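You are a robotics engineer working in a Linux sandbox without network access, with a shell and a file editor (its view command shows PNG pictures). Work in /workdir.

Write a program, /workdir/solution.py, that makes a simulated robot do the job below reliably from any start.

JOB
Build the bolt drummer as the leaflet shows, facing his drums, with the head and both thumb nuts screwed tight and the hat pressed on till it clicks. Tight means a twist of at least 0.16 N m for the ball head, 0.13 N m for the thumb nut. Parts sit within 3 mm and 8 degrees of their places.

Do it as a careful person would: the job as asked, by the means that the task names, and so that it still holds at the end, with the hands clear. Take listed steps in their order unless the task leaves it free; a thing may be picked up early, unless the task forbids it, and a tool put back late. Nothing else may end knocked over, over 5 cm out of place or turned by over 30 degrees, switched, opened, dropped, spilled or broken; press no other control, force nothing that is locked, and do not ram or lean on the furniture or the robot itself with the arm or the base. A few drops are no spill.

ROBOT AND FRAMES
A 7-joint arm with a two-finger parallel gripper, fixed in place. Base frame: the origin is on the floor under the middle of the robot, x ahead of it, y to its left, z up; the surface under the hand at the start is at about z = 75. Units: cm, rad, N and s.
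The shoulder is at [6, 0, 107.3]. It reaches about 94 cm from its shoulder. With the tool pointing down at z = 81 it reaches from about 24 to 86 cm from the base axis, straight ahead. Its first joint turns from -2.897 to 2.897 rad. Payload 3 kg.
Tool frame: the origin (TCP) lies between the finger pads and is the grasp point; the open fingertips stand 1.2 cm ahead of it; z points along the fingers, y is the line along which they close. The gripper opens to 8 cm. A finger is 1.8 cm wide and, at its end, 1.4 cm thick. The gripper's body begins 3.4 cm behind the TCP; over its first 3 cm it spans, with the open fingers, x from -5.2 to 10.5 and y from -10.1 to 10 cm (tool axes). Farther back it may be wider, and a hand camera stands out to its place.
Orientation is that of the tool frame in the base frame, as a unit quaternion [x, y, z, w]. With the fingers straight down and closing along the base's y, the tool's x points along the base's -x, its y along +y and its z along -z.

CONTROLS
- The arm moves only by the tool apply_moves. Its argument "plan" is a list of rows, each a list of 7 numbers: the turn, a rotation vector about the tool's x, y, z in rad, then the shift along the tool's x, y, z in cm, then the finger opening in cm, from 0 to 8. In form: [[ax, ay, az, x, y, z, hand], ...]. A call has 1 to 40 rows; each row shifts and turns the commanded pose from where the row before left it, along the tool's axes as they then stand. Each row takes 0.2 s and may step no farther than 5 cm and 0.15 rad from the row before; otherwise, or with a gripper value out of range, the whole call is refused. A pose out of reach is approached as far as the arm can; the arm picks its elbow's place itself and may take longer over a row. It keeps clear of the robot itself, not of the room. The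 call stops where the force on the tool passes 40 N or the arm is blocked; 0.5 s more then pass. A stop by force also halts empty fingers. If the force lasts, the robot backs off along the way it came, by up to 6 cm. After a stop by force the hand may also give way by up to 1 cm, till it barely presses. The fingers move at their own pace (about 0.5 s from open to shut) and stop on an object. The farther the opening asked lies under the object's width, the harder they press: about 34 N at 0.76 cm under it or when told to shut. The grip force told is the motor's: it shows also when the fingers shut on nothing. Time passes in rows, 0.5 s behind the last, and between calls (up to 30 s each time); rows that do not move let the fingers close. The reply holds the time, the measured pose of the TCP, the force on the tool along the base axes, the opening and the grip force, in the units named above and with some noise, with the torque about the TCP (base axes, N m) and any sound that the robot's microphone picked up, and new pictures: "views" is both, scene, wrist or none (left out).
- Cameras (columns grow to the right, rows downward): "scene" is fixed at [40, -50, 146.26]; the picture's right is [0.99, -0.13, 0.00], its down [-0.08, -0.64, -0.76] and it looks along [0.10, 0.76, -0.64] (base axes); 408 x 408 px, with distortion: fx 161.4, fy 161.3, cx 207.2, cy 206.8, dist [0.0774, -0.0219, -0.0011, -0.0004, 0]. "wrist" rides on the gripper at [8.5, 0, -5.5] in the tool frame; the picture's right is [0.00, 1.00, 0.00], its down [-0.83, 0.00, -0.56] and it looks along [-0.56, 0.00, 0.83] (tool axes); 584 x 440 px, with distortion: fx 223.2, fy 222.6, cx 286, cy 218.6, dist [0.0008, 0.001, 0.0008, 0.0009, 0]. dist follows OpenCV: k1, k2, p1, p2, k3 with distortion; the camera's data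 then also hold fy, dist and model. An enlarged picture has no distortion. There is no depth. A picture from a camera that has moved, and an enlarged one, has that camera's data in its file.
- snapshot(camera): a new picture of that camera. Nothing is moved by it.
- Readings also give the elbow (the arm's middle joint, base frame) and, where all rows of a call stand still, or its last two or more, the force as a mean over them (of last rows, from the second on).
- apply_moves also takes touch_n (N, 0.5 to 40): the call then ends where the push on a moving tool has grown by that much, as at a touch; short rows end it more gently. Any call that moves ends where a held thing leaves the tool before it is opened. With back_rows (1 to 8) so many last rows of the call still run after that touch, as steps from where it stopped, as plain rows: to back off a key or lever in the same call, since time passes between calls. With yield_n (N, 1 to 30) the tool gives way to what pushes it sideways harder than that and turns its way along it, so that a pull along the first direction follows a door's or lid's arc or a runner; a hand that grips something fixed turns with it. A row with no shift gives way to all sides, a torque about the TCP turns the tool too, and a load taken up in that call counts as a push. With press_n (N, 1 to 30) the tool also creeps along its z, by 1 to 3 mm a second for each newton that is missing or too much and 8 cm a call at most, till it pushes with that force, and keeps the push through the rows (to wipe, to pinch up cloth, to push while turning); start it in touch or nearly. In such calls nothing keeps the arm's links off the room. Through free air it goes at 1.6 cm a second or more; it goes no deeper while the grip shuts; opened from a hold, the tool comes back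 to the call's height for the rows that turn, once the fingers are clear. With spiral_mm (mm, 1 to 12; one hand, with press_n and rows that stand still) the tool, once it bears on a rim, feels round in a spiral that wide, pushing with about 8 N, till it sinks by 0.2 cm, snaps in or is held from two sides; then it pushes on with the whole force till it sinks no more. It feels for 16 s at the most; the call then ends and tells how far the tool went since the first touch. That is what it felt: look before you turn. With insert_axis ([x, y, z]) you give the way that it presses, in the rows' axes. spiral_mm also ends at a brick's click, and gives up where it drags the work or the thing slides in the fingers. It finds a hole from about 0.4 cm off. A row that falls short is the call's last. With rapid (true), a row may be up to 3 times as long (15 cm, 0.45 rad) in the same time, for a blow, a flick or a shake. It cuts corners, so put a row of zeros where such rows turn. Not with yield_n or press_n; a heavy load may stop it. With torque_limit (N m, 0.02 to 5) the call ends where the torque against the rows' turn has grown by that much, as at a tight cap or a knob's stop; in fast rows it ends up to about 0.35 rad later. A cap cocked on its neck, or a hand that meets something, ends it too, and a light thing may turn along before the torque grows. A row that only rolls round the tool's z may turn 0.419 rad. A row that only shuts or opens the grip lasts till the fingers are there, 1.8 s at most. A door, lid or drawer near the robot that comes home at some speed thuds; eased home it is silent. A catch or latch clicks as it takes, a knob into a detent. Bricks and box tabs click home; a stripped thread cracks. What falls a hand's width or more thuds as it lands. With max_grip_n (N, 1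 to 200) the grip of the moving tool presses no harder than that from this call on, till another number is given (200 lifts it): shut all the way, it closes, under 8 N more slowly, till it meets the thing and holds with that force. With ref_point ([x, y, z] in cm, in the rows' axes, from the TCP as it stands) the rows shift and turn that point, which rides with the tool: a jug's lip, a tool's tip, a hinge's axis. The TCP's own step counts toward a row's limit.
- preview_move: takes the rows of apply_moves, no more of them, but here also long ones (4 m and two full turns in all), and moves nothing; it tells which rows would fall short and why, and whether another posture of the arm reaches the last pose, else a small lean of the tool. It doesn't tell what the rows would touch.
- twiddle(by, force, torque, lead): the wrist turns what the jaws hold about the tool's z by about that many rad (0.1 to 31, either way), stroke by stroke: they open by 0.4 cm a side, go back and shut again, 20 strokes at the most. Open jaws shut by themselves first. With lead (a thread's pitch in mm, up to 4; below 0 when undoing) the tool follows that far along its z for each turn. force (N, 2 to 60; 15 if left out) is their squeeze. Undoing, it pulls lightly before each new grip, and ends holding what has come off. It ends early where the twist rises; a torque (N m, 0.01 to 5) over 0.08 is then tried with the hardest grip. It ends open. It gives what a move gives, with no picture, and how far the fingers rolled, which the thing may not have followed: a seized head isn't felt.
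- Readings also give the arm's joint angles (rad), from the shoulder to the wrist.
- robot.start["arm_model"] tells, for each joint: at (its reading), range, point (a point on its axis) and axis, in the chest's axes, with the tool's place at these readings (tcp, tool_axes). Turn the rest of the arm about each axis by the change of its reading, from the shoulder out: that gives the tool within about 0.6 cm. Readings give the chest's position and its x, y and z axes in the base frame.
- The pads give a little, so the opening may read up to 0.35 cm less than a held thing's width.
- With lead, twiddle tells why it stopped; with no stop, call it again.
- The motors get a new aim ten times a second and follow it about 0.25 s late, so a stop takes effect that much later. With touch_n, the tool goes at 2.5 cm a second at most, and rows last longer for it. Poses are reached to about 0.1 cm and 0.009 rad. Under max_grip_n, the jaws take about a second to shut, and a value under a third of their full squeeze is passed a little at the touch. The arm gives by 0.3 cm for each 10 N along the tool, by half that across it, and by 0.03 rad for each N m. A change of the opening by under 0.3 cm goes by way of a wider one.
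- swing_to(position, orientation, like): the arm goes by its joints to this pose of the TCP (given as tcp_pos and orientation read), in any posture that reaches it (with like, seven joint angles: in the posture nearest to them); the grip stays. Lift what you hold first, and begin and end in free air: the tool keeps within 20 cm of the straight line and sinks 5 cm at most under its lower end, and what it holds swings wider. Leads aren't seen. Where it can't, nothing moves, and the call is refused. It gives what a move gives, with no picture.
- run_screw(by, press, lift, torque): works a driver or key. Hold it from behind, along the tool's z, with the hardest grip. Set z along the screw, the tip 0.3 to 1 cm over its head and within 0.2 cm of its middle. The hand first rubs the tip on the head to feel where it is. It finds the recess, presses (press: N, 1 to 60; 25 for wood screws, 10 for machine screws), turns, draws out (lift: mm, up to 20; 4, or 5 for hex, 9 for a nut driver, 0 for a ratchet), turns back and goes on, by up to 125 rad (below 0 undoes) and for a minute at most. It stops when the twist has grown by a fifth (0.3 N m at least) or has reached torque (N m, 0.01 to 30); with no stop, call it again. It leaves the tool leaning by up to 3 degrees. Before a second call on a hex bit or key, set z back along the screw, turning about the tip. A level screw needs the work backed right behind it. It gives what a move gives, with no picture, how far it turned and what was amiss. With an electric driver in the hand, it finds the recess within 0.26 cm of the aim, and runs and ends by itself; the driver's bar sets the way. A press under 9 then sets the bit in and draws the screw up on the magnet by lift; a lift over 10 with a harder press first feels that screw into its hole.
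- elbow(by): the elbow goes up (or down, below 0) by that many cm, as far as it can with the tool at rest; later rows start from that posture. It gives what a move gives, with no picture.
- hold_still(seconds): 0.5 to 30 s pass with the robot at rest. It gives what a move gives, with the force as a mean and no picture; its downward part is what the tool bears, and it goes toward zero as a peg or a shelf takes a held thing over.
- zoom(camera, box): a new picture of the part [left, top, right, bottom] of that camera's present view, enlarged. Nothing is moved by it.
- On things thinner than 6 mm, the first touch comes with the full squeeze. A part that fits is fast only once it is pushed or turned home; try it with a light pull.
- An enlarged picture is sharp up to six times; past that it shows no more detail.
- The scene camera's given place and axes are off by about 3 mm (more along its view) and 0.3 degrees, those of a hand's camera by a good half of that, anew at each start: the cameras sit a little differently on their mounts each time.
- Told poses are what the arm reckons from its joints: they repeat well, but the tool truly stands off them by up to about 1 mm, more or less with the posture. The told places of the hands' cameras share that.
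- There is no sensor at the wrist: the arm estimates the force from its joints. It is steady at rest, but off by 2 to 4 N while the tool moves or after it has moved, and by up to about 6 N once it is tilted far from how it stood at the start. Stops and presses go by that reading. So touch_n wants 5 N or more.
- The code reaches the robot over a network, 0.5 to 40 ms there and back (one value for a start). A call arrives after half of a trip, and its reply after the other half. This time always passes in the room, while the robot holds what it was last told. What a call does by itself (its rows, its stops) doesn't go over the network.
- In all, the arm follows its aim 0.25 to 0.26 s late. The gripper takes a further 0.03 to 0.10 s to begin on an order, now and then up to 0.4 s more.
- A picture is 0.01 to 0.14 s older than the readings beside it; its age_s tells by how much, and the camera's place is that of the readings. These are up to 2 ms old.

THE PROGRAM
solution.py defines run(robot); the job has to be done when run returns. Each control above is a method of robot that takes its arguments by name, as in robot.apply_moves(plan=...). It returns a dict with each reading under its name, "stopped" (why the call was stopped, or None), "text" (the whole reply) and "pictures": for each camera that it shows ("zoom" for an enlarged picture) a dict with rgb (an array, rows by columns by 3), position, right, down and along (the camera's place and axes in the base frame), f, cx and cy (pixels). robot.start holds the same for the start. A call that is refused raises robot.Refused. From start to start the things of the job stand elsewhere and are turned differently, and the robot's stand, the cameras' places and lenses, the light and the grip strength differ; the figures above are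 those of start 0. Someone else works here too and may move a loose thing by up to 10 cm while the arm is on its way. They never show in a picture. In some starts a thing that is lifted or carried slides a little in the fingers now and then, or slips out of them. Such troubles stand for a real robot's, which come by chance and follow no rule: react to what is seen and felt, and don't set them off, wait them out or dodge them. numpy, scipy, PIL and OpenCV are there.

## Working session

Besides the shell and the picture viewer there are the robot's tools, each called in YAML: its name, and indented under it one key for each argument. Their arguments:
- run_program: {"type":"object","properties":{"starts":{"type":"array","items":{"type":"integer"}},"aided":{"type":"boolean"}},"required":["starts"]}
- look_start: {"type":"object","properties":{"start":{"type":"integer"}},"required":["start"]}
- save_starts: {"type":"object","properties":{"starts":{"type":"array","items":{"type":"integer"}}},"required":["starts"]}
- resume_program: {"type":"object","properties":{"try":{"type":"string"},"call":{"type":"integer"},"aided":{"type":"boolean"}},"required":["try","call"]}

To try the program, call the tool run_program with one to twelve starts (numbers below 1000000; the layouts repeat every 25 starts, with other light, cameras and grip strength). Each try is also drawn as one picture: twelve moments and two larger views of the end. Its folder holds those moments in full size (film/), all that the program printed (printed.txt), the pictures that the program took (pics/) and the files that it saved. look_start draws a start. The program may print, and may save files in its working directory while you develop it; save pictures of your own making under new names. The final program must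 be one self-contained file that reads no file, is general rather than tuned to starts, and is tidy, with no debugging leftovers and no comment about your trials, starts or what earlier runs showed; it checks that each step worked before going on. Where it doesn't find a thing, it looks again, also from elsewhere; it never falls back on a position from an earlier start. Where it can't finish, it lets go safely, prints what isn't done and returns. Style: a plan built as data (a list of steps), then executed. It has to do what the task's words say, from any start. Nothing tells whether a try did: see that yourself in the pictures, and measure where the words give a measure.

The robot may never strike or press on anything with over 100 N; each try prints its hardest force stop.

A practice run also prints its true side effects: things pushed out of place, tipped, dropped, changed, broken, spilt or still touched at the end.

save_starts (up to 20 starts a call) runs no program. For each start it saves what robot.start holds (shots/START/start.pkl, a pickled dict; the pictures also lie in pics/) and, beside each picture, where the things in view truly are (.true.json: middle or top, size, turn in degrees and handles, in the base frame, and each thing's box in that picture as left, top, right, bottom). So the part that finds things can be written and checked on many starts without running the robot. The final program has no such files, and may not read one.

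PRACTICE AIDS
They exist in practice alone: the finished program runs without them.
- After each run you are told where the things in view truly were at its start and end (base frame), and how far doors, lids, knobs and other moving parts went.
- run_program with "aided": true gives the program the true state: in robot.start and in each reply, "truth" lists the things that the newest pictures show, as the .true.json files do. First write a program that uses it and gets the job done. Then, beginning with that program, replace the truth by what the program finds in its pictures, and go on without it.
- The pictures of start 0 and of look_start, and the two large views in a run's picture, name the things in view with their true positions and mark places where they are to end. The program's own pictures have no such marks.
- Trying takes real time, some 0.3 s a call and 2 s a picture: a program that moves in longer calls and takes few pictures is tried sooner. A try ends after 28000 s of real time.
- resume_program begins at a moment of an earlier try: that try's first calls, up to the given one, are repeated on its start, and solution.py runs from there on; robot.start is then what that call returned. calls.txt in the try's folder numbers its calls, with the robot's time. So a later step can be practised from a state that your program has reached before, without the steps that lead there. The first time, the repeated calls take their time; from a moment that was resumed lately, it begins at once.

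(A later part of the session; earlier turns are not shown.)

```bash
cd /workdir; cat src/g_arm.py src/h_bench.py
```

```text
# ---------------------------------------------------------------- the arm

class Setback(Exception):
    """Something did not go as planned; the step can be taken up anew."""


class Failure(Exception):
    """The job can't go on."""


class Arm:
    """Moves the tool and takes pictures, reckoning in the frame of origin."""

    def __init__(self, robot):
        self.robot, self.reading = robot, dict(robot.start)
        self.origin, self.correction, self.opening, self.clicked = np.eye(4), np.eye(4), 8.0, False
        self.lens = robot.snapshot(camera="wrist")["pictures"]["wrist"]
        self.mount = inverse(self.tool) @ told_pose(self.lens)

    def call(self, control, **arguments):
        try:
            reply = getattr(self.robot, control)(**arguments)
        except self.robot.Refused as refusal:
            raise Setback(str(refusal)) from refusal
        self.reading.update(reply)
        self.clicked |= any(line.startswith("heard") and ("snap" in line or "click" in line)
                            for line in reply["text"].splitlines())
        return reply

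    @property
    def tool(self):
        axes = Rotation.from_quat(self.reading["orientation"]).as_matrix().T
        return inverse(self.origin) @ frame(*axes, self.reading["tcp_pos"])

    @property
    def shoulder(self):
        return carry(inverse(self.origin), np.add(self.reading["chest position"], SHOULDER))

    @property
    def width(self):
        return self.reading["grip_width"]

    @property
    def shut(self):
        """Whether the fingers have closed on nothing."""
        return self.width < 0.06

    @property
    def fingers(self):
        return fingers(round(self.width, 1)), self.tool

    def strain(self, tools):
        return Posture(np.asarray(tools), self.shoulder).strain

    def rows(self, start, end, pace):
        """A straight way from one pose to another."""
        way, rotation = end[:3, 3] - start[:3, 3], turn_between(start, end)
        count = int(max(1, np.ceil(length(way) / pace), np.ceil(length(rotation) / 0.14)))
        return [[*rotation / count, *way @ (start @ turn(rotation * i / count))[:3, :3] / count, self.opening]
                for i in range(count)]

    def rest(self, count=1):
        return [[0.0] * 6 + [self.opening]] * int(count)

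    def run_rows(self, rows, **options):
        """Tells whether all rows ran without a stop."""
        for first in range(0, len(rows), 40):
            if self.call("apply_moves", plan=np.array(rows[first:first + 40]).tolist(), **options)["stopped"]:
                return False
        return True

    def move(self, *poses, pace=4.5):
        """Goes through some poses in free air."""
        poses, rows = [self.tool, *poses], []
        for a, b in zip(poses, poses[1:]):
            upright = length((b - a)[:2, 3]) < 0.3 < abs(b[2, 3] - a[2, 3])
            rows += self.rest(upright and bool(rows)) + self.rows(a, b, pace) + self.rest(upright)
        if not self.run_rows(rows + self.rest(not upright)):
            raise Setback(self.reading["stopped"])

    def settle(self, pose):
        """Takes up the small rest of the way to a pose."""
        for _ in range(4):
            if length(self.tool[:3, 3] - pose[:3, 3]) < 0.05 and length(turn_between(self.tool, pose)) < 0.008:
                return
            self.move(pose)
        if length(self.tool[:3, 3] - pose[:3, 3]) > 0.2 or length(turn_between(self.tool, pose)) > 0.03:
            raise Setback("the arm falls short of its aim")

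    def feel(self, pose, pace):
        """Goes slowly to a pose, and tells whether it got there without meeting anything."""
        for _ in range(6):
            before = self.tool[:3, 3]
            if self.run_rows(self.rows(self.tool, pose, pace), touch_n=7):
                return True
            if length(self.tool[:3, 3] - before) < 0.15 or self.shut:
                break
        return False

    def rise(self, height, pace=2.0):
        self.move(shift(z=height) @ self.tool, pace=pace)

    def travel(self, goal, room, load=()):
        """Goes to a pose over the things in the room; load are blocks that ride on the tool."""
        poses = way_between(self.tool, goal, self.shoulder)
        ends, opening = (poses[0][2, 3], goal[2, 3]), max(self.opening, self.width)
        poses = [shift(z=min(ends) - pose[2, 3]) @ pose for pose in poses]
        needed = min(ends) + np.array([max(room.headroom(pose, opening, 1.2), room.rise(pose, load, 1.5)) for pose in poses])
        needed[[0, -1]] = np.maximum(needed[[0, -1]], ends)
        spacing = length((poses[1] - poses[0])[:2, 3]) + 8 * length(turn_between(poses[0], poses[1]))
        apart = np.abs(np.subtract.outer(*[np.arange(len(poses))] * 2))
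        heights = (needed - 0.5 * spacing * np.maximum(apart - 1, 0)).max(1)
        poses = [shift(z=height - pose[2, 3]) @ pose for pose, height in zip(poses, heights)]
        self.move(*poses, pace=3.0 if load else 4.8)
        if length(self.tool[:3, 3] - poses[-1][:3, 3]) > 1.0 or length(turn_between(self.tool, goal)) > 0.08:
            raise Setback("the arm falls short of its aim")
        if heights[-1] > goal[2, 3] + 0.1:
            self.move(goal, pace=3.0)

    @property
    def crooked(self):
        """Whether the elbow has strayed from over the way to the wrist."""
        way = Posture(self.tool, self.shoulder).wrist - self.shoulder
        aside = unit(np.cross(Z, way)) @ (carry(inverse(self.origin), self.reading["elbow"]) - self.shoulder)
        return abs(aside) > 8 or abs(self.reading["joint angles"][2]) > 1.3

    def straighten(self):
        """Goes to a place high over the desk's near side, in a posture with the elbow up."""
        self.rise(max(103 - self.tool[2, 3], 0), pace=4.0)
        out = unit(-self.shoulder * (1, 1, 0))
        home = downward(np.arctan2(out[1], out[0]), (*(self.shoulder + 48 * out)[:2], 104))
        self.move(*way_between(self.tool, home, self.shoulder))
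        home = self.origin @ home
        self.call("swing_to", position=home[:3, 3].tolist(),
                  orientation=Rotation.from_matrix(home[:3, :3]).as_quat().tolist(),
                  like=[float(np.arctan2(-home[1, 0], -home[0, 0])), 0, 0, 2.3, 0, 0.9, 0])

    def grip(self, opening, **options):
        self.opening = float(np.clip(opening, 0, 8))
        self.run_rows(self.rest(2), **options)

    def camera(self, tool):
        return View(self.lens, tool @ self.mount @ self.correction)

    def look(self, points):
        """A picture by the wrist camera, enlarged so as to hold these points."""
        camera = self.camera(self.tool)
        pixels, whole = camera.project(points), camera.size / 2
        low, high = np.clip(pixels.min(0), 0, 2 * whole), np.clip(pixels.max(0), 0, 2 * whole)
        half = np.clip(((high - low) / 2 / whole).max(), 1 / 6, 1) * whole
        middle = np.clip((low + high) / 2, half, 2 * whole - half)
        reply = self.robot.zoom(camera="wrist", box=[*map(float, middle - half), *map(float, middle + half)])
        return self.view(reply["pictures"]["zoom"], [self.fingers])

    def view(self, picture, covers=()):
        return View(picture, inverse(self.origin) @ told_pose(picture) @ self.correction, covers)

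    def calibrate(self):
        """Finds how the wrist camera truly sits from where it sees the open fingers; tells whether it did."""
        tool, pads = self.tool, pad_edges(self.width)
        views = [self.look(carry(tool, [(0.3, side * (self.width / 2 + 0.5), -0.2)])) for side in (-1, 1)]
        views, camera = [self.view(view.picture) for view in views], views[0].pose
        seen = sweep(pads, [tool], views, camera[:3, :3].T * [[0.6], [0.6], [0.9]], 0.08)
        match = fit(pads, seen, views, loose(0.001, 0.25, camera), 0.1, pivot=camera[:3, 3])
        if match.support > 0.5:
            self.correction = self.correction @ inverse(camera) @ tool @ inverse(match.pose) @ camera
        return match.support > 0.5


# ---------------------------------------------------------------- keeping track of the parts

AHEAD = deg(90)
WHOLE_DESK, WIDER_DESK = ((-47, 35), (FRONT, 21.5)), ((-60, 45), (FRONT, 23))
STATIONS = [((-10, -2.5, 101.5), (10, -2.5, 101.5)),  # pairs of places to look at a patch from
            ((7, -9, 98), (-7, 3, 98)),
            ((-9, -9, 97), (6, 4, 99))]


def about(point, radius):
    return point + corners((-radius, radius), (-radius, radius), (-0.6 * radius, 0.6 * radius))


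def levelled(pose):
    """The level frame that puts the plinth where this pose of the board does."""
    yaw = turn(Z * np.arctan2(pose[1, 0], pose[0, 0]))
    return shift(*carry(pose, PLINTH.centre) - carry(yaw, PLINTH.centre)) @ yaw


def camera_turn(views, places):
    """How the camera is turned on its mount, from the places where views from several sides put one point."""
    slopes = np.array([view.pose[:3, :3] @ np.cross(np.eye(3), carry(inverse(view.pose), place)).T
                       for view, place in zip(views, places)])
    slopes, errors = (slopes - slopes.mean(0)).reshape(-1, 3), (np.mean(places, 0) - places).ravel()
    return turn(np.linalg.solve(slopes.T @ slopes + 100 * np.eye(3), slopes.T @ errors))


class Bench:
    """What lies loose, what is built, and the looking that finds it out."""

    def __init__(self, arm, names):
        self.arm, self.names, self.loose, self.built, self.mistaken = arm, names, [], [], []
        self.viewpoints = cycle(STATIONS)

    def bodies(self, without=None):
        return [part.body for part in self.loose + self.built if part is not without]

    def room(self, without=None):
        return Room(self.bodies(without))

    @property
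    def unbuilt(self):
        return Counter(self.names) - Counter(part.name for part in self.built)

    @property
    def missing(self):
        return list((self.unbuilt - Counter(part.name for part in self.loose)).elements())

    def strike_off(self, part):
        self.loose.remove(part)
        self.mistaken.append(part)

    def enter(self, part):
        """Lists a part as loose; where that is one too many, the least likely other goes, and its place is told."""
        others = sorted((other for other in self.loose if other.name == part.name), key=lambda other: other.worth)
        self.loose.append(part)
        if len(others) >= self.unbuilt[part.name]:
            self.strike_off(others[0])
            return others[0].middle

    def find_board(self):
        """Puts the arm's origin on the board, and calibrates the camera."""
        arm = self.arm
        scene = arm.robot.start["pictures"]["scene"]
        views = [View(picture, told_pose(picture)) for picture in (scene, arm.lens)]
        for azimuth in (0, 0.9, -0.9, None):
            if (board := board_in(views)) is not None:
                break
            if azimuth is None:
                raise Failure("the board is not to be seen")
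            arm.move(*way_between(arm.tool, turn(Z * azimuth) @ downward(0, (50, 0, 115)), arm.shoulder))
            views.append(arm.look(about(arm.tool[:3, 3], 100)))
        arm.origin = board
        arm.straighten()
        if not any(self.measure_board(np.array([0, -5, rise])) for rise in (0, -3, 3)):
            raise Failure("the board can't be measured")

    def measure_board(self, middle):
        """Looks at the board from four places to settle its pose and the camera's; tells whether that held up."""
        arm, whole, close = self.arm, [], []
        for station in self.stations(middle, [(-12, -7, 101), (12, -7, 101), (12, 7, 98), (-12, 7, 98)]):
            self.visit(station)
            whole += [arm.look(BASE.cloud)] if len(whole) < 2 else []
            close.append(arm.look(about(PLINTH.centre, 9)))
        if (board := board_in(whole)) is None:
            return False
        board = fit(BASE, board, whole, loose((0.002, 0.002, 0.03), (0.6, 0.6, 0.2)), 1.2).pose
        places = [carry(fit(PLINTH, board, [view], loose(0.004, 0.3), 0.5).pose, PLINTH.centre) for view in close]
        arm.correction = arm.correction @ camera_turn(close, places)
        if not arm.calibrate():
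            return False
        views = [arm.view(view.picture) for view in whole + close]
        match = fit(BASE, board, views, loose((0.002, 0.002, 0.02), 0.4), 0.8)
        arm.origin = arm.origin @ levelled(match.pose)
        return match.support > 0.3

    def stations(self, middle, offsets):
        """Tool poses at these offsets from a place, drawn toward the arm till it takes them with ease."""
        poses = np.array([downward(AHEAD, middle + offset) for offset in offsets])
        away = (middle - self.arm.shoulder) * (1, 1, 0)
        ways = [shift(*unit(away) * np.sign(50 - length(away)) * way) @ poses for way in range(40)]
        return min(ways, key=lambda way: max(self.arm.strain(way).max(), 0.3))

    def visit(self, station):
        """Takes the hand to a place to look from, or as near to it as the arm gets."""
        for again in (False, True):
            if again or self.arm.crooked:
                self.arm.straighten()
            with suppress(Setback):
                return self.arm.travel(station, self.room())

    def find(self, name, last_seen=None):
        """A loose part of that name; it is looked for near where it was last seen, then everywhere."""
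        if last_seen is not None and name in self.missing:
            self.survey(*(np.clip(middle + np.array([-13, 13]), *span) for middle, span in zip(last_seen, WIDER_DESK)))
        for patch in (WHOLE_DESK, WHOLE_DESK, WIDER_DESK, None):
            if parts := [part for part in self.loose if part.name == name]:
                return min(parts, key=lambda part: -part.worth if last_seen is None else length(part.middle - last_seen))
            if patch:
                self.survey(*patch)
        raise Failure(f"the {name} is nowhere to be seen")

    def survey(self, x, y):
        """Looks over a patch of the desk, tile by tile, for the parts that are missing or in doubt."""
        xs, ys = (np.linspace(*span, 1 + int(np.ceil((span[1] - span[0]) / size))) for span, size in ((x, 21), (y, 15)))
        tiles = [(a, b) for row, b in enumerate(zip(ys, ys[1:])) for a in list(zip(xs, xs[1:]))[::(-1) ** row]]
        candidates = [part for part in self.loose if not part.certain
                      and x[0] < part.middle[0] < x[1] and y[0] < part.middle[1] < y[1]]
        known = [part.body for part in self.loose + self.built if part not in candidates]
        wanted, doubted, sure = self.missing, list(candidates), []
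        names = wanted + [part.name for part in doubted]
        offsets, self.arm.opening = next(self.viewpoints), 8.0
        for a, b in tiles:
            views = []
            for station in self.stations(np.array([np.mean(a), np.mean(b), 0]), offsets):
                self.visit(station)
                views.append(self.arm.look(corners((a[0] - 2.5, a[1] + 2.5), (b[0] - 2.5, b[1] + 2.5), (DESK + 2,))))
            found = recognise(views, a, b, sorted(set(names)), known + [part.body for part in sure])
            candidates += [part for part in found if not any(part.name == other.name and not part.certain
                           and length(part.middle - other.middle) < 0.5 for other in self.mistaken)]
            sure = [part for part in picked_out(candidates, names) if part.certain]
            if not Counter(wanted) - Counter(part.name for part in sure):
                break
        self.loose = [part for part in self.loose if part not in doubted] + picked_out(candidates, names)
```

```bash
cd /workdir; pgrep -af tfind; cat /tmp/f1.txt /tmp/f2.txt | tail -80; cat dev/x_trace.py dev/x_log.py; cat src/f_reach.py
```

```text
import sys
def _fmt(p): return f'{p[:3,3].round(2)} z{p[:3,2].round(2)} yaw {np.degrees(np.arctan2(p[1,0],p[0,0])):.1f}'
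_fit=fit; _SAVE=[]
def fit(shape,pose,views,*a,**k):
    m=_fit(shape,pose,views,*a,**k); f=sys._getframe(1)
    while f.f_code.co_name.startswith('<'): f=f.f_back
    n=f.f_code.co_name
    if n in('measure_hold','measure_post','gauge','inspect'):
        piv=f.f_locals.get('tip',carry(pose,shape.centre))
        note(n,f'sup {m.support:.2f} proof {m.proof:.1f} d',(carry(m.pose@inverse(pose),piv)-piv).round(2),'rot',np.degrees(turn_between(pose,m.pose)).round(1),'at',_fmt(m.pose))
    return m
def _wrap(cls,name,before=None,after=None):
    g=getattr(cls,name)
    def h(self,*a,**k):
        if before: before(self,*a,**k)
        t=time.time(); r=g(self,*a,**k)
        if after: after(self,r,time.time()-t,*a,**k)
        return r
    setattr(cls,name,h)
_T0=time.time()
def _state(self,step):
    note('=====',step.name,'call',_N[0],'real',round(time.time()-_T0),'clock',self.arm.reading['clock'])
    b=self.bench; a=self.arm; _CUR[0]=step.name
    pickle.dump(dict(call=_N[0],step=[s is step for s in PLAN].index(True),origin=a.origin,corr=a.correction,opening=a.opening,shoulder=a.shoulder,loose=[(p.name,p.pose,p.support,p.proof) for p in b.loose],built=[(p.name,p.pose) for p in b.built]),open(f'state{[s is step for s in PLAN].index(True):02d}.pkl','wb'))
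_wrap(Builder,'do',before=_state)
_wrap(Bench,'survey',before=lambda s,x,y:note('survey',x,y,s.missing),after=lambda s,r,t,x,y:[note('  ',p.name,_fmt(p.pose),f'{p.support:.2f} {p.proof:.1f}') for p in s.loose]+[note('missing',s.missing,round(t))])
def _lean(T): return round(np.degrees(angle(T[:3,2],-Z)))
_wrap(Handler,'plan',after=lambda s,m,t,part,seat:note('plan',part.name,m and f'cost {m.cost:.1f} w {m.grasp.width} lean {_lean(part.pose@m.grasp.pose)} {"direct" if m.seat is seat else "DETOUR "+_fmt(m.seat.pose)}',f't {t:.1f}'))
_wrap(Handler,'inspect',before=lambda s,p,near:note('inspect',p.name,_fmt(p.pose)),after=lambda s,r,t,p,near:note('seen',_fmt(p.pose),f'sup {p.support:.2f} proof {p.proof:.1f}'))
_wrap(Handler,'seating',after=lambda s,r,t,*a:note('seating lean',_lean(r[0]),'h',round(r[1],2),r[0][:3,3].round(2)))
_wrap(Handler,'recover',before=lambda s:note('RECOVER',repr(sys.exc_info()[1])))
_wrap(Builder,'gauge',after=lambda s,r,t,seat:note('GAUGE',s.part.name,r and round(r,2),np.degrees(turn_between(seat.pose,s.part.pose)).round(1)))
_wrap(Wrench,'take_up',before=lambda s,room:note('sector',round(s.angle,2)))
def _look(s,v,t,near,points):
    pickle.dump(dict(views=[(x.picture,x.pose,x.covers[0][1]) for x in v],tool=s.arm.tool,width=s.arm.width,hold=s.hold and tuple(s.hold),built=[(p.name,p.pose) for p in s.bench.built],loose=[(p.name,p.pose) for p in s.bench.loose]),open(f'look{_N[0]:04d}.pkl','wb'))
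_wrap(Handler,'look_twice',after=_look)
_wrap(Wrench,'twist',after=lambda s,r,t,stroke:_TW.append(round(100*r)))
_TW=[]
def _flush(tag): note('TWISTS',tag,_TW); _TW.clear()
_wrap(Wrench,'tighten',after=lambda s,r,t,th:_flush(r))
_wrap(Handler,'pick',after=lambda s,r,t,*a:note('picked w',s.arm.width,'force',s.arm.reading['gripper_force']))
_run=run
def run(robot):
    L=Logged(robot); _run(L)
    if 'truth' in robot.start:
        a=_ARM[0]; a.move(downward(AHEAD,(0,-3,101)))
        for x in (-8.2,0,8.2): _CUR[0]=None; a.look(about(np.array([x,7,83.]),3))
    print('real',round(time.time()-_T0),'calls',_N[0],'clock',_ARM[0].reading['clock'])
import pickle,time
np.set_printoptions(precision=2,suppress=True,linewidth=170,legacy='1.25')
_LOG=open('log.txt','w',buffering=1); _N=[0]
def note(*a): print('   #',*a,file=_LOG)
class Logged:
    def __init__(s,robot): s.r=robot; s.things=[]
    def __getattr__(s,k):
        f=getattr(s.r,k)
        if k in('start','Refused'): return f
        def g(**a):
            r=f(**a); _N[0]+=1
            for t in r.get('truth') or []:
                if not any(t['name']==o['name'] and length(np.subtract(t['centre'],o['centre']))<.3 for o in s.things): s.things.append(t)
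            if 'tcp_pos' in r and k not in('zoom','snapshot'):
                o=_ARM[0].origin if _ARM else np.eye(4)
                print(_N[0],k[:5],len(a.get('plan',[])),*[f'{x}={y}' for x,y in a.items() if x not in('plan','like','position','orientation')],'t',r['clock'],carry(inverse(o),r['tcp_pos']),'w',r['grip_width'],'q',np.round(r['joint angles'],1),'f',np.round(r['ft_force']),'tz',r['ft_torque'][2],(r['stopped'] or '')[:90],*[l for l in r['text'].split('\n') if 'heard' in l],file=_LOG)
            else:
                o=_ARM[0].origin if _ARM else np.eye(4); yaw=np.degrees(np.arctan2(o[1,0],o[0,0]))
                print(_N[0],k,*[f"[{t['name']} {carry(inverse(o),t['centre']).round(2)} tilt {t.get('tilt')} turn {(t['yaw']-yaw+180)%360-180:.0f}]" for t in r.get('truth') or [] if _CUR[0] is None or t['name'].endswith(_CUR[0])],file=_LOG)
            return r
        return g
_CUR=['?']; _ARM=[]; _init=Arm.__init__
def _new(self,robot): _init(self,robot); _ARM[:]=[self]
Arm.__init__=_new


# ---------------------------------------------------------------- what the arm can reach

SHOULDER = (6.0, 0.0, 0.0)  # from the chest
UPPER_ARM, FOREARM, WRIST_BACK, WRIST_ASIDE, FOREARM_BEND = 32.66, 39.28, 20.7, 8.8, deg(12.1)


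def dot(a, b):
    return (a * b).sum(-1)


class Posture:
    """How the arm stands, with its elbow up, at each of some tool poses."""

    def __init__(self, tools, shoulder):
        x, z, tip = tools[..., :3, 0], tools[..., :3, 2], tools[..., :3, 3]
        aside = unit((tip - shoulder) * (1, 1, 0))
        for _ in range(6):
            self.wrist = tip - WRIST_BACK * z - WRIST_ASIDE * aside
            self.span, way = length(self.wrist - shoulder), unit(self.wrist - shoulder)
            left = unit(np.cross(Z, way))
            cosine = (FOREARM ** 2 + self.span ** 2 - UPPER_ARM ** 2) / (2 * FOREARM * self.span)
            dip = (np.arccos(np.clip(cosine, -1, 1)) + FOREARM_BEND)[..., None]
            self.forearm = np.cos(dip) * way - np.sin(dip) * np.cross(way, left)
            aside = unit(self.forearm - dot(self.forearm, z)[..., None] * z)
        self.hinge = np.cross(aside, z)
        self.bend = np.arccos(np.clip(dot(self.forearm, z), -1, 1))
        self.swivel = np.arccos(np.clip(dot(self.hinge, left), -1, 1))
        self.roll = wrap(np.arctan2(dot(np.cross(x, aside), z), -dot(x, aside)) + 0.78) - 0.78

    @property
    def strain(self):
        """How awkward it is; infinite where the arm can't take it or would touch the room."""
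        nearness = np.stack([(self.span - 67) / 4.8, (38 - self.span) / 12, (0.6 - self.bend) / 0.4,
                             (self.swivel - 1.1) / 0.85, (self.roll - 1.2) / 0.8, (-2.75 - self.roll) / 0.8])
        strain = (1.3 * np.maximum(nearness, 0) ** 2 + 100 * np.maximum(nearness - 0.75, 0) ** 2).sum(0)
        links = np.stack([self.wrist + 7 * self.hinge, self.wrist - 7 * self.hinge, self.wrist - 14 * self.forearm])
        gap = np.min([block.distance(links).min(0) for block in NEIGHBOURS] + [links[..., 2].min(0) - 78], 0)
        return np.where((nearness.max(0) < 1) & (gap > 7), strain, np.inf)


def way_between(a, b, shoulder):
    """Tool poses from a to b that turn the wrist the way that stays within its range."""
    def split(pose):
        lean = aligning(-Z, pose[:3, 2])
        x = (inverse(lean) @ pose)[:3, 0]
        roll = Posture(pose, shoulder).roll
        return cv2.Rodrigues(lean[:3, :3])[0][:, 0], roll + wrap(azimuth(pose[:3, 3]) - np.arctan2(-x[1], -x[0]) - roll)

    def azimuth(point):
        return np.arctan2(point[1] - shoulder[1], point[0] - shoulder[0])

    (lean_a, roll_a), (lean_b, roll_b) = split(a), split(b)
    count = 2 + int(max(length(b[:3, 3] - a[:3, 3]) / 4, (abs(roll_b - roll_a) + length(lean_a) + length(lean_b)) / 0.12))
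    for straightening in (0, 1):
        poses = []
        for t in np.linspace(0, 1, count):
            point = (1 - t) * a[:3, 3] + t * b[:3, 3]
            lean = ((1 - t) * lean_a + t * lean_b) * (1 - straightening * np.sin(np.pi * t))
            poses.append(shift(*point) @ turn(lean) @ downward(azimuth(point) - (1 - t) * roll_a - t * roll_b, (0, 0, 0)))
        if np.isfinite(Posture(np.array(poses), shoulder).strain).all():
            break
    return poses


# ---------------------------------------------------------------- keeping clear

def rise_past(planes, points):
    """How far a convex body must rise to leave all of some points behind it."""
    up = np.where(np.abs(planes[:, 2]) < 1e-6, 1e-6, planes[:, 2])
    crossings = (points @ planes[:, :3].T + planes[:, 3]) / up
    enters, leaves = crossings[:, up > 0].max(1), crossings[:, up < 0].min(1)
    return leaves[enters < leaves].max(initial=-np.inf)


class Room:
    """The things that the hand keeps clear of: the fixed ones and the given bodies."""

    def __init__(self, bodies):
        self.points = np.vstack([carry(pose, shape.cloud) for shape, pose in FITTINGS + bodies])

    def plus(self, body):
        room = Room([body])
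        room.points = np.vstack([self.points, carry(body[1], body[0].cloud)])
        return room

    def near(self, corners, margin):
        low, high = corners.min(0) - margin, corners.max(0) + margin
        x, y, z = self.points.T
        return self.points[(z > low[2]) & (x > low[0]) & (x < high[0]) & (y > low[1]) & (y < high[1])]

    def rise(self, tool, blocks, margin):
        """How far some blocks that ride on the tool must rise to be clear, there and all the way up."""
        needed = 0.0
        for block in blocks:
            rim, normals = carry(tool, block.rim), block.planes[:, :3] @ tool[:3, :3].T
            planes = np.column_stack([normals, block.planes[:, 3] - normals @ tool[:3, 3] - margin])
            needed = max(needed, rise_past(planes, self.near(rim, margin)),
                         (ground_under(rim, margin) + margin - rim[:, 2]).max())
            for neighbour in NEIGHBOURS:
                if neighbour.distance(rim).min() < margin:
                    needed = max(needed, rise_past(neighbour.planes * (1, 1, -1, 1) - (0, 0, 0, margin), rim * (1, 1, -1)))
        return needed

    def headroom(self, tool, opening, margin=0.1):
        """How far the hand must rise to be clear; its body keeps more distance than its fingers."""
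        return max(self.rise(tool, fingers(round(opening, 1)).solids, margin), self.rise(tool, HAND, margin + 0.2))

    def touches(self, tool, blocks, margin):
        back = inverse(tool)
        return any(block.distance(carry(back, self.near(carry(tool, block.rim), margin))).min(initial=np.inf) < margin
                   for block in blocks)
```

```bash
cd /workdir; for i in $(seq 1 55); do pgrep -f tfind.py >/dev/null || break; sleep 10; done; cat /tmp/f1.txt /tmp/f2.txt | cut -c1-220 | tail -80
```

```text
BAD thumb nut       [-15.6  -2.4  76.1] tilt 0/0 sup 0.56 proof 14.5 ('hat', 0.17)
BAD thumb nut       [-24.4  -2.5  76.2] tilt 0/0 sup 0.50 proof 12.4 ('hat', 0.13)
BAD ball head       [-15.    7.4  77. ] tilt 0/0 sup 0.51 proof 11.5 ('hat', 0.14)
== start 10 time 33.7 spots 29 parts 20 truth 19
ok  six-sided drum  [ -7.4 -17.3  75.7] tilt 0/0 sup 0.70 proof 21.7 ('copper drum', 0.68)
BAD thumb nut       [-19.1 -17.7  75.6] tilt 8/0 sup 0.54 proof 12.6 None
ok  ball head       [-16.7  19.2  76.2] tilt 135/0 sup 0.30 proof 2.1 ('hat', 0.38)
== start 11 time 36.5 spots 31 parts 20 truth 18
BAD thumb nut       [ -9.9 -14.2  76.2] tilt 8/0 sup 0.60 proof 15.1 ('hat', 0.07)
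BAD thumb nut       [  5.8 -19.5  75.6] tilt 0/0 sup 0.53 proof 12.8 None
== start 12 time 52.9 spots 39 parts 20 truth 17
BAD hat             [ 0.9 -8.3 76.1] tilt 0/0 sup 0.71 proof 30.5 ('wide washer', 0.62)
BAD thumb nut       [ -5.5 -18.3  75.6] tilt 0/0 sup 0.63 proof 15.5 ('hat', 0.02)
BAD thumb nut       [-24.9   4.4  76.2] tilt 3/0 sup 0.55 proof 10.6 ('hat', 0.07)
ok  leg nut         [-12.7  16.6  76.1] tilt 42/42 sup 0.33 proof 15.6 ('long nut', 0.07)
== start 13 time 27.3 spots 22 parts 20 truth 16
ok  copper drum     [-15.1  -9.3  76.4] tilt 0/0 sup 0.71 proof 21.0 ('six-sided drum', 0.62)
BAD thumb nut       [ -9.4 -17.4  75.6] tilt 0/0 sup 0.60 proof 15.7 ('hat', 0.12)
ok  felt washer     [-7.5 -6.9 76.7] tilt 4/0 sup 0.75 proof 10.8 ('brass sleeve', 0.09)
BAD hat             [ 15.  -16.5  75.6] tilt 0/0 sup 0.46 proof 14.9 ('wide washer', 0.46)
BAD thumb nut       [-21.3 -12.9  76.2] tilt 0/0 sup 0.46 proof 10.8 None
BAD ball head       [-15.7  18.2  76.5] tilt 0/0 sup 0.47 proof 10.6 ('coil spring', 0.23)
== start 14 time 27.9 spots 27 parts 20 truth 17
BAD hat             [-13.7   4.5  76.2] tilt 4/0 sup 0.52 proof 18.8 ('wide washer', 0.38)
BAD thumb nut       [26.5 -6.5 76.1] tilt 0/0 sup 0.48 proof 11.7 ('hat', 0.04)
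BAD thumb nut       [10.1 -5.  76.1] tilt 0/0 sup 0.46 proof 10.8 ('hat', 0.17)
ok  ball head       [-9.1 17.2 76.6] tilt 0/0 sup 0.32 proof 4.2 None
== start 15 time 34.0 spots 34 parts 20 truth 17
BAD hat             [ 10.6 -11.8  76.1] tilt 0/0 sup 0.56 proof 21.1 ('wide washer', 0.51)
ok  copper drum     [ 14.7 -18.8  75.7] tilt 6/0 sup 0.66 proof 14.3 ('six-sided drum', 0.43)
BAD thumb nut       [ 27.4 -16.8  75.5] tilt 13/0 sup 0.54 proof 12.3 None
BAD thumb nut       [-32.7  -3.8  76.2] tilt 0/0 sup 0.46 proof 10.8 ('hat', 0.2)
ok  ball head       [-11.3  18.9  76.4] tilt 0/0 sup 0.38 proof 6.3 ('hat', 0.25)
== start 16 time 39.5 spots 35 parts 20 truth 19
BAD wide washer     [14.   5.8 75.7] tilt 0/0 sup 0.63 proof 17.0 ('hat', 1.79)
BAD hat             [15.  10.  76.5] tilt 180/0 sup 0.77 proof 17.5 None
ok  copper drum     [-12.6 -15.   76.3] tilt 14/25 sup 0.60 proof 15.3 None
ok  felt washer     [-7.5 -6.9 76.8] tilt 5/0 sup 0.77 proof 11.9 ('brass sleeve', 0.09)
BAD thumb nut       [ 15.6 -18.3  75.6] tilt 0/0 sup 0.57 proof 14.1 ('ball head', 0.04)
MISS wide washer [14.9 10.1 76.9] 0
MISS hat [14.   5.8 76.2] 0
== start 17 time 27.7 spots 28 parts 20 truth 18
ok  hat             [-7.3 -3.7 76.2] tilt 0/0 sup 0.67 proof 28.3 ('wide washer', 0.63)
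ok  six-sided drum  [-34.7  -4.9  76.1] tilt 10/17 sup 0.48 proof 16.3 None
BAD thumb nut       [ 10.5 -13.7  76.1] tilt 6/0 sup 0.50 proof 10.7 ('hat', 0.05)
BAD thumb nut       [10.6 -5.3 76. ] tilt 0/0 sup 0.47 proof 10.8 ('hat', 0.12)
ok  ball head       [16.2  5.8 77. ] tilt 0/0 sup 0.34 proof 5.8 ('hat', 0.54)
== start 18 time 32.1 spots 31 parts 20 truth 17
BAD wide washer     [ 5.7 -8.2 75.6] tilt 0/0 sup 0.62 proof 16.8 ('hat', 1.56)
BAD hat             [15.  10.  76.5] tilt 180/0 sup 0.77 proof 17.4 None
ok  felt washer     [-7.5 -6.9 76.8] tilt 6/0 sup 0.75 proof 11.6 ('brass sleeve', 0.07)
BAD thumb nut       [ 11.4 -17.5  75.6] tilt 0/0 sup 0.57 proof 14.5 None
BAD thumb nut       [-17.7 -13.1  76.2] tilt 0/0 sup 0.53 proof 13.5 ('copper drum', 0.1)
MISS wide washer [15.  10.1 76.8] 0
== start 19 time 40.7 spots 34 parts 20 truth 18
BAD hat             [  3.4 -17.5  75.6] tilt 0/0 sup 0.71 proof 30.4 ('wide washer', 0.54)
BAD thumb nut       [ 26.7 -14.2  76.1] tilt 0/0 sup 0.60 proof 15.5 ('hat', 0.08)
ok  six-sided drum  [-35.3  -1.   76. ] tilt 6/13 sup 0.53 proof 4.2 ('hat', 0.96)
== start 20 time 40.9 spots 40 parts 19 truth 20
MISS ball bearing [ 14.9 -16.6  76.9] 0
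== start 21 time 29.1 spots 32 parts 20 truth 17
ok  six-sided drum  [-43.    0.3  75.8] tilt 0/0 sup 0.61 proof 13.4 ('copper drum', 0.65)
BAD hat             [25.4  0.1 76.2] tilt 0/0 sup 0.74 proof 9.6 ('wide washer', 0.81)
BAD thumb nut       [ -4.  -17.3  75.5] tilt 0/0 sup 0.54 proof 12.9 None
BAD thumb nut       [-33.6  -8.   76.2] tilt 0/0 sup 0.49 proof 12.0 ('hat', 0.05)
ok  brass sleeve    [15.9 -1.2 76.9] tilt 4/0 sup 0.68 proof 6.4 ('steel sleeve', 0.87)
ok  ball head       [-16.5   7.1  77. ] tilt 0/0 sup 0.38 proof 6.6 ('hat', 0.14)
== start 22 time 30.2 spots 24 parts 20 truth 17
BAD hat             [15.   3.  76.1] tilt 0/0 sup 0.63 proof 24.1 ('wide washer', 0.58)
BAD thumb nut       [ 17.1 -11.6  76.1] tilt 0/0 sup 0.57 proof 14.0 ('hat', 0.01)
BAD thumb nut       [24.   5.8 76.2] tilt 0/0 sup 0.52 proof 12.8 ('ball head', 0.06)
ok  copper drum     [ -4.7 -15.4  76.1] tilt 6/20 sup 0.48 proof 12.3 ('six-sided drum', 0.96)
== start 23 time 34.1 spots 29 parts 20 truth 18
ok  hat             [14.6 -3.5 76.1] tilt 0/0 sup 0.68 proof 28.9 ('wide washer', 0.62)
BAD thumb nut       [19.6  2.9 76.1] tilt 0/0 sup 0.57 proof 14.3 ('hat', 0.06)
BAD thumb nut       [ 12.9 -10.8  76.1] tilt 0/0 sup 0.54 proof 13.9 ('hat', 0.1)
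== start 24 time 34.3 spots 24 parts 20 truth 18
ok  arm nut         [ 16.3 -15.4  77.1] tilt 49/55 sup 0.46 proof 29.1 None
BAD thumb nut       [25.5 -3.9 76.2] tilt 0/0 sup 0.55 proof 14.2 ('hat', 0.13)
BAD thumb nut       [-21.1 -10.2  76.2] tilt 0/0 sup 0.50 proof 12.5 ('hat', 0.04)
```

```bash
cd /workdir; cat /tmp/f1.txt /tmp/f2.txt | grep -v "^ok" | grep -v "BAD thumb nut" | cut -c1-160; cat src/e_find.py; cat dev/tfind.py
```

```text
== start 0 time 24.2 spots 19 parts 20 truth 17
BAD hat             [ -1.1 -11.2  76.2] tilt 0/0 sup 0.72 proof 31.2 ('wide washer', 0.58)
== start 1 time 24.2 spots 24 parts 20 truth 18
== start 2 time 30.3 spots 27 parts 20 truth 18
== start 3 time 33.7 spots 30 parts 20 truth 18
== start 4 time 38.4 spots 34 parts 20 truth 18
== start 5 time 27.7 spots 26 parts 20 truth 17
BAD hat             [ 12.6 -17.8  75.6] tilt 0/0 sup 0.37 proof 8.9 ('thumb nut', 0.36)
== start 6 time 39.2 spots 32 parts 20 truth 18
== start 7 time 23.3 spots 20 parts 20 truth 16
BAD hat             [29.1 -9.2 76.2] tilt 0/0 sup 0.61 proof 24.6 ('wide washer', 0.54)
BAD ball head       [-14.3  13.7  77.1] tilt 0/0 sup 0.42 proof 8.6 ('hat', 0.2)
== start 8 time 29.1 spots 28 parts 18 truth 16
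BAD hat             [  5.9 -17.9  75.6] tilt 0/0 sup 0.75 proof 32.8 ('wide washer', 0.51)
MISS brass sleeve [-18.2 -16.4  75.4] 90
== start 9 time 31.1 spots 29 parts 20 truth 16
BAD hat             [  9.6 -13.5  76.1] tilt 0/0 sup 0.69 proof 27.4 ('wide washer', 0.48)
BAD ball head       [-15.    7.4  77. ] tilt 0/0 sup 0.51 proof 11.5 ('hat', 0.14)
== start 10 time 33.7 spots 29 parts 20 truth 19
== start 11 time 36.5 spots 31 parts 20 truth 18
== start 12 time 52.9 spots 39 parts 20 truth 17
BAD hat             [ 0.9 -8.3 76.1] tilt 0/0 sup 0.71 proof 30.5 ('wide washer', 0.62)
== start 13 time 27.3 spots 22 parts 20 truth 16
BAD hat             [ 15.  -16.5  75.6] tilt 0/0 sup 0.46 proof 14.9 ('wide washer', 0.46)
BAD ball head       [-15.7  18.2  76.5] tilt 0/0 sup 0.47 proof 10.6 ('coil spring', 0.23)
== start 14 time 27.9 spots 27 parts 20 truth 17
BAD hat             [-13.7   4.5  76.2] tilt 4/0 sup 0.52 proof 18.8 ('wide washer', 0.38)
== start 15 time 34.0 spots 34 parts 20 truth 17
BAD hat             [ 10.6 -11.8  76.1] tilt 0/0 sup 0.56 proof 21.1 ('wide washer', 0.51)
== start 16 time 39.5 spots 35 parts 20 truth 19
BAD wide washer     [14.   5.8 75.7] tilt 0/0 sup 0.63 proof 17.0 ('hat', 1.79)
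BAD hat             [15.  10.  76.5] tilt 180/0 sup 0.77 proof 17.5 None
MISS wide washer [14.9 10.1 76.9] 0
MISS hat [14.   5.8 76.2] 0
== start 17 time 27.7 spots 28 parts 20 truth 18
== start 18 time 32.1 spots 31 parts 20 truth 17
BAD wide washer     [ 5.7 -8.2 75.6] tilt 0/0 sup 0.62 proof 16.8 ('hat', 1.56)
BAD hat             [15.  10.  76.5] tilt 180/0 sup 0.77 proof 17.4 None
MISS wide washer [15.  10.1 76.8] 0
== start 19 time 40.7 spots 34 parts 20 truth 18
BAD hat             [  3.4 -17.5  75.6] tilt 0/0 sup 0.71 proof 30.4 ('wide washer', 0.54)
== start 20 time 40.9 spots 40 parts 19 truth 20
MISS ball bearing [ 14.9 -16.6  76.9] 0
== start 21 time 29.1 spots 32 parts 20 truth 17
BAD hat             [25.4  0.1 76.2] tilt 0/0 sup 0.74 proof 9.6 ('wide washer', 0.81)
== start 22 time 30.2 spots 24 parts 20 truth 17
BAD hat             [15.   3.  76.1] tilt 0/0 sup 0.63 proof 24.1 ('wide washer', 0.58)
== start 23 time 34.1 spots 29 parts 20 truth 18
== start 24 time 34.3 spots 24 parts 20 truth 18


# ---------------------------------------------------------------- finding things

def board_in(views):
    """The pose of the blue board in the views' frame, to about 2 cm; None where they don't show it."""
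    axis = np.arange(-100.0, 100.0, 0.5)
    grid = np.stack(np.meshgrid(axis, axis, [BOARD]), -1)[:, :, 0]
    blues = []
    for view in views:
        red, _, blue = np.float32(sample(view.rgb, view.project(grid))).transpose(2, 0, 1)
        blues.append(np.where(view.shows(grid), np.clip((blue - red) / (blue + red + 10) / 0.06 - 1.5, -1, 1), np.nan))
    blue, guesses = np.nan_to_num(np.fmax.reduce(blues)), []
    for yaw in np.arange(0, 2 * np.pi, deg(2)):
        turned = carry(turn(Z * yaw), grid)[..., :2]
        level = sample(blue, (turned - axis[0]) * 2)
        board, margin, plate = (cv2.boxFilter(level, -1, size, normalize=False)
                                for size in ((137, 59), (153, 75), (41, 25)))
        worth = (2 * board - margin - 2 * np.roll(plate, -10, 0)) / (137 * 59)
        guesses.append((worth.max(), shift(*turned.reshape(-1, 2)[worth.argmax()]) @ turn(Z * yaw)))
    worth, pose = max(guesses, key=lambda guess: guess[0])
    return pose if worth > 0.4 else None


@cache
def rough_outline(shape, direction):
    return shape.outline(shape.centre + 28 * unit(np.array(direction, float)), 0.4)


def rough_match(shape, pose, views, offsets):
    """The best of some shifts of a pose, and about how many cm of its outline meet edges there."""
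    met = 0
    for view in views:
        direction = unit(carry(inverse(pose), view.eye) - shape.centre)
        points, tangents = rough_outline(shape, tuple(np.rint(4 * direction)))
        points, tangents = carry(pose, points), tangents @ pose[:3, :3].T
        shown = view.shows(points)
        met = met + edges_met(view, points[shown], tangents[shown], offsets, 0.25)
    return shift(*offsets[met.argmax()]) @ pose, 0.4 * met.max()


def warmth(points, views):
    """How much redder than blue some points look."""
    shares = []
    for view in views:
        if view.shows(points).any():
            red, _, blue = view.colours(points[view.shows(points)]).T
            shares.append(np.median((red - blue) / (red + blue + 10)))
    return np.mean(shares) if shares else 0.0


def has_its_colour(kind, pose, views, least=0.1):
    """Whether a brass or red part looks at least that warm at this pose, and a steel part doesn't look like brass."""
    seen = warmth(carry(pose, 0.8 * kind.shape.cloud + 0.1 * kind.height * Z), views)
    return seen > least if kind.warm else seen < 0.3 or kind.pale_top


def depth_in(body, others):
    """How deep a body reaches into any of some others."""
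    (shape, pose), deepest = body, 0.0
    for other, place in others:
        if length(carry(pose, shape.centre) - carry(place, other.centre)) < shape.radius + other.radius:
            between = inverse(place) @ pose
            deepest = max(deepest, -other.distance(carry(between, shape.cloud)).min(),
                          -shape.distance(carry(inverse(between), other.cloud)).min())
    return deepest


def gap_to(point, bodies):
    return min((shape.distance(carry(inverse(pose), point)) for shape, pose in bodies), default=np.inf)


def busyness(view):
    """How much strong edge lies about every fourth pixel, apart from the things at the back of the desk."""
    pixels = np.stack(np.meshgrid(*(np.arange(0, side, 4.0) for side in view.size)), -1)
    ground = view.on_level(pixels, DESK + 0.1)
    free = (np.min([block.distance(ground) for block in NEIGHBOURS], 0) > 0.5) & (ground[..., 1] > FRONT + 0.4)
    energy = length(view.gradients) ** 2
    strong = cv2.blur(energy / (energy + 800), (4, 4))[::4, ::4] * free
    return cv2.GaussianBlur(strong, (0, 0), 0.1 * view.scale(np.median(ground, (0, 1))))


def busy_spots(views, x, y):
    """The places over a patch of the ground where all views show something, the busiest first."""
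    grid = np.stack(np.meshgrid(np.arange(x[0] - 1, x[1] + 1, 0.25), np.arange(y[0] - 1, y[1] + 1, 0.25), [0.0]), -1)
    grid = grid[:, :, 0] + ground_under(grid) * Z
    heights = np.array([0.6, 1.3, 2.0, 2.8, 3.6, 4.5])
    maps = [busyness(view) for view in views]
    votes = np.array([np.min([sample(busy, view.project(grid + Z * height) / 4) for view, busy in zip(views, maps)], 0)
                      * (1 - 0.06 * height) for height in heights])
    best = votes.max(0)
    peaks = (best == cv2.dilate(best, np.ones((5, 5)))) & (best > 0.06)
    peaks[:2], peaks[-2:], peaks[:, :2], peaks[:, -2:] = (False,) * 4
    return (grid + Z * heights[votes.argmax(0)][..., None])[peaks][np.argsort(-best[peaks])]


def settled(name, pose, views, covers, reach):
    """A part fitted from about this pose; upright where nothing speaks against that."""
    shape = KIT[name].shape
    match = fit(shape, pose, views, loose(0.15, 0.3), reach, covers)
    axis = match.pose[:3, 2] * np.sign(match.pose[2, 2])
    if angle(axis, Z) < deg(7):
        upright = nudged(match.pose, carry(match.pose, shape.centre), np.append(np.cross(axis, Z), np.zeros(3)))
        plain = fit(shape, upright, views, loose((0.004, 0.004, 0.1), 0.1), 0.1, covers)
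        if plain.proof > 0.93 * match.proof:
            match = plain
    return Part(name, right_way_up(KIT[name], match.pose, views), match.support, match.proof)


def right_way_up(kind, pose, views):
    """The pose, or the flipped one where the colour of the end that shows asks for that."""
    if not kind.pale_top:
        return pose
    facing = np.array([unit(carry(inverse(pose), view.eye))[2] for view in views])
    best = np.abs(facing).argmax()
    end = carry(pose, ring(Z * kind.height * (facing[best] > 0), Z, 0.8, 0.3)[0])
    return pose @ kind.flip if (warmth(end, [views[best]]) < 0.17) != (facing[best] > 0) else pose


def believable(part, views, others):
    """Whether a fitted part has its colour, and rests on something without reaching into it."""
    cloud = carry(part.pose, part.kind.shape.cloud)
    height = (cloud[:, 2] - ground_under(cloud)).min()
    return (part.support > 0.22 and height > -0.35 and depth_in(part.body, others) < 0.3
            and (height < 0.4 or gap_to(part.middle, others) < 1.0)
            and min(block.distance(cloud).min() for block in NEIGHBOURS) > -0.4
            and has_its_colour(part.kind, part.pose, views))


def turned_to_fit(part, views, others):
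    """A doubtful part fitted anew, from the best of some turns and shifts on the ground."""
    poses = [nudged(part.pose, part.middle, np.append(Z * yaw, np.zeros(3))) for yaw in np.arange(-0.3, 0.31, 0.1)]
    return settled(part.name, sweep(part.kind.shape, poses, views, (0.7 * X, 0.7 * Y), 0.1), views, others, 0.25)


def judged(guesses, views, others, count=7):
    """The likeliest of some rough guesses (name, pose, worth), fitted; those that hold up, the best first."""
    likely = [(name, pose) for name, pose, worth in sorted(guesses, key=lambda guess: -guess[2])
              if worth > 0.5 and has_its_colour(KIT[name], pose, views, least=-0.1)]
    parts = [settled(name, pose, views, others, 0.4) for name, pose in likely[:count]]
    lying = sorted((part for part in parts if abs(part.pose[2, 2]) < 0.9 and part.proof > 1), key=lambda part: -part.worth)
    if not any(part.certain for part in parts):
        parts += [turned_to_fit(part, views, others) for part in lying[:2]]
    return sorted((part for part in parts if believable(part, views, others)), key=lambda part: -part.worth)


def guesses_about(spot, views, names, share=1 / 3):
    """Rough guesses at what lies on the ground about a spot: the best share of each kind's ways to rest."""
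    foot, guesses = np.append(spot[:2], ground_under(spot)), []
    for name in names:
        kind, bests = KIT[name], []
        for rest in kind.rests if len(names) > 4 else [*kind.rests, *kind.falls]:
            rough = []
            for posture in kind.postures(rest):
                offsets = lattice(np.diag(np.maximum(carry(posture, kind.trunk).max(0) + 0.2, 1.0))[:2], 0.25)
                offsets[:, 2] = ground_under(foot + offsets) - foot[2]
                rough.append((name, *rough_match(kind.shape, shift(*foot) @ posture, views, offsets)))
            bests.append(max(rough, key=lambda guess: guess[2]))
        guesses += sorted(bests, key=lambda guess: -guess[2])[:1 + int(len(bests) * share)]
    return guesses


def guesses_on(rest, views, names):
    """Rough guesses at what stands upright on a peg's shoulder."""
    guesses = []
    for name in names:
        kind = KIT[name]
        foot = shift(*rest - Z * kind.mouth)
        turns = np.arange(0, 2 * np.pi / kind.sides, 0.17) if kind.sides else [0]
        rough = [(name, *rough_match(kind.shape, foot @ turn(Z * a), views, np.zeros((1, 3)))) for a in turns]
        guesses.append(max(rough, key=lambda guess: guess[2]))
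    return guesses


def recognise(views, x, y, names, known):
    """What parts of some kinds the views may show on a patch of the ground, apart from the known bodies."""
    others, parts, sure = FITTINGS + known, [], []
    for px, py, _, shoulder, _ in PEGS:
        taken = any(length(carry(pose, shape.centre)[:2] - (px, py)) < 0.3 for shape, pose in known)
        if x[0] < px < x[1] and y[0] < py < y[1] and not taken:
            found = judged(guesses_on(np.array([px, py, shoulder]), views, names), views, others)
            found = [part for part in found if length(part.pose[:2, 3] - (px, py)) < 0.25 and part.pose[2, 2] > 0.98]
            parts, sure = parts + found, sure + [part.body for part in found[:1] if part.certain]
    views = [view.without([(BASE, HERE), (RACK, HERE), *known, *sure]) for view in views]
    for spot in busy_spots(views, x, y):
        if gap_to(spot, known + sure) > 0.7 and gap_to(spot, FITTINGS + [(block, HERE) for block in NEIGHBOURS]) > 0.3:
            found = judged(guesses_about(spot, views, names), views, others + sure)
            parts, sure = parts + found, sure + [part.body for part in found[:1] if part.certain]
    return parts


def picked_out(candidates, names):
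    """The best choice of some candidates that can be there together, one at most for each entry of names."""
    rivalries = []
    for part in sorted(candidates, key=lambda part: -part.worth):
        for rivals in rivalries:
            if length(part.middle - rivals[0].middle) < 1.0 or depth_in(part.body, [rivals[0].body]) > 0.25:
                rivals.append(part)
                break
        else:
            rivalries.append([part])
    table = [[next((part for part in rivals if part.name == name), None) for name in names] for rivals in rivalries]
    worths = np.reshape([[max(part.worth, 0) if part else 0 for part in row] for row in table], (-1, len(names)))
    return [table[i][j] for i, j in zip(*linear_sum_assignment(worths, maximize=True)) if table[i][j]]
exec(open('/workdir/dev/lib.py').read())
import time
for s in map(int,sys.argv[1:]):
    d=data2(s); t0=time.time(); cands=[]; sure=[]; n=[0]
    g0=guesses_about
    def guesses_about(*a): n[0]+=1; return g0(*a)
    for a,b,vs in d['tiles']:
        f=recognise(vs,a,b,sorted(set(NAMES)),[p.body for p in sure]); cands+=f
        sure=[p for p in picked_out(cands,NAMES) if p.certain]
    guesses_about=g0
    parts=picked_out(cands,NAMES); T=d['truth']; used=set(); line=[]
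    print('== start',s,'time',round(time.time()-t0,1),'spots',n[0],'parts',len(parts),'truth',len(T))
    for p in parts:
        c=carry(p.pose,p.kind.shape.centre); m=[i for i,t in enumerate(T) if t[0]==p.name and length(t[1]-c)<.7]; used|=set(m)
        tilt=np.degrees(np.arccos(np.clip(abs(p.pose[2,2]) if p.kind.flips else p.pose[2,2],-1,1)))
        rival=max([q for q in cands if q.name!=p.name and length(q.middle-p.middle)<1.5],key=lambda q:q.worth,default=None)
        tt=T[m[0]][2] if m else 0; tt=min(tt,180-tt) if p.kind.flips else tt
        if not m or not p.certain or (abs(tilt-tt)>3 and p.name!='ball bearing') or (rival and rival.worth>.6*p.worth):
            print('ok ' if m else 'BAD',f'{p.name:15s}',c.round(1),f'tilt {tilt:.0f}/{tt} sup {p.support:.2f} proof {p.proof:.1f}',rival and (rival.name,round(rival.worth/p.worth,2)))
    for i,t in enumerate(T):
        if i not in used: print('MISS',t[0],t[1].round(1),t[2])
```

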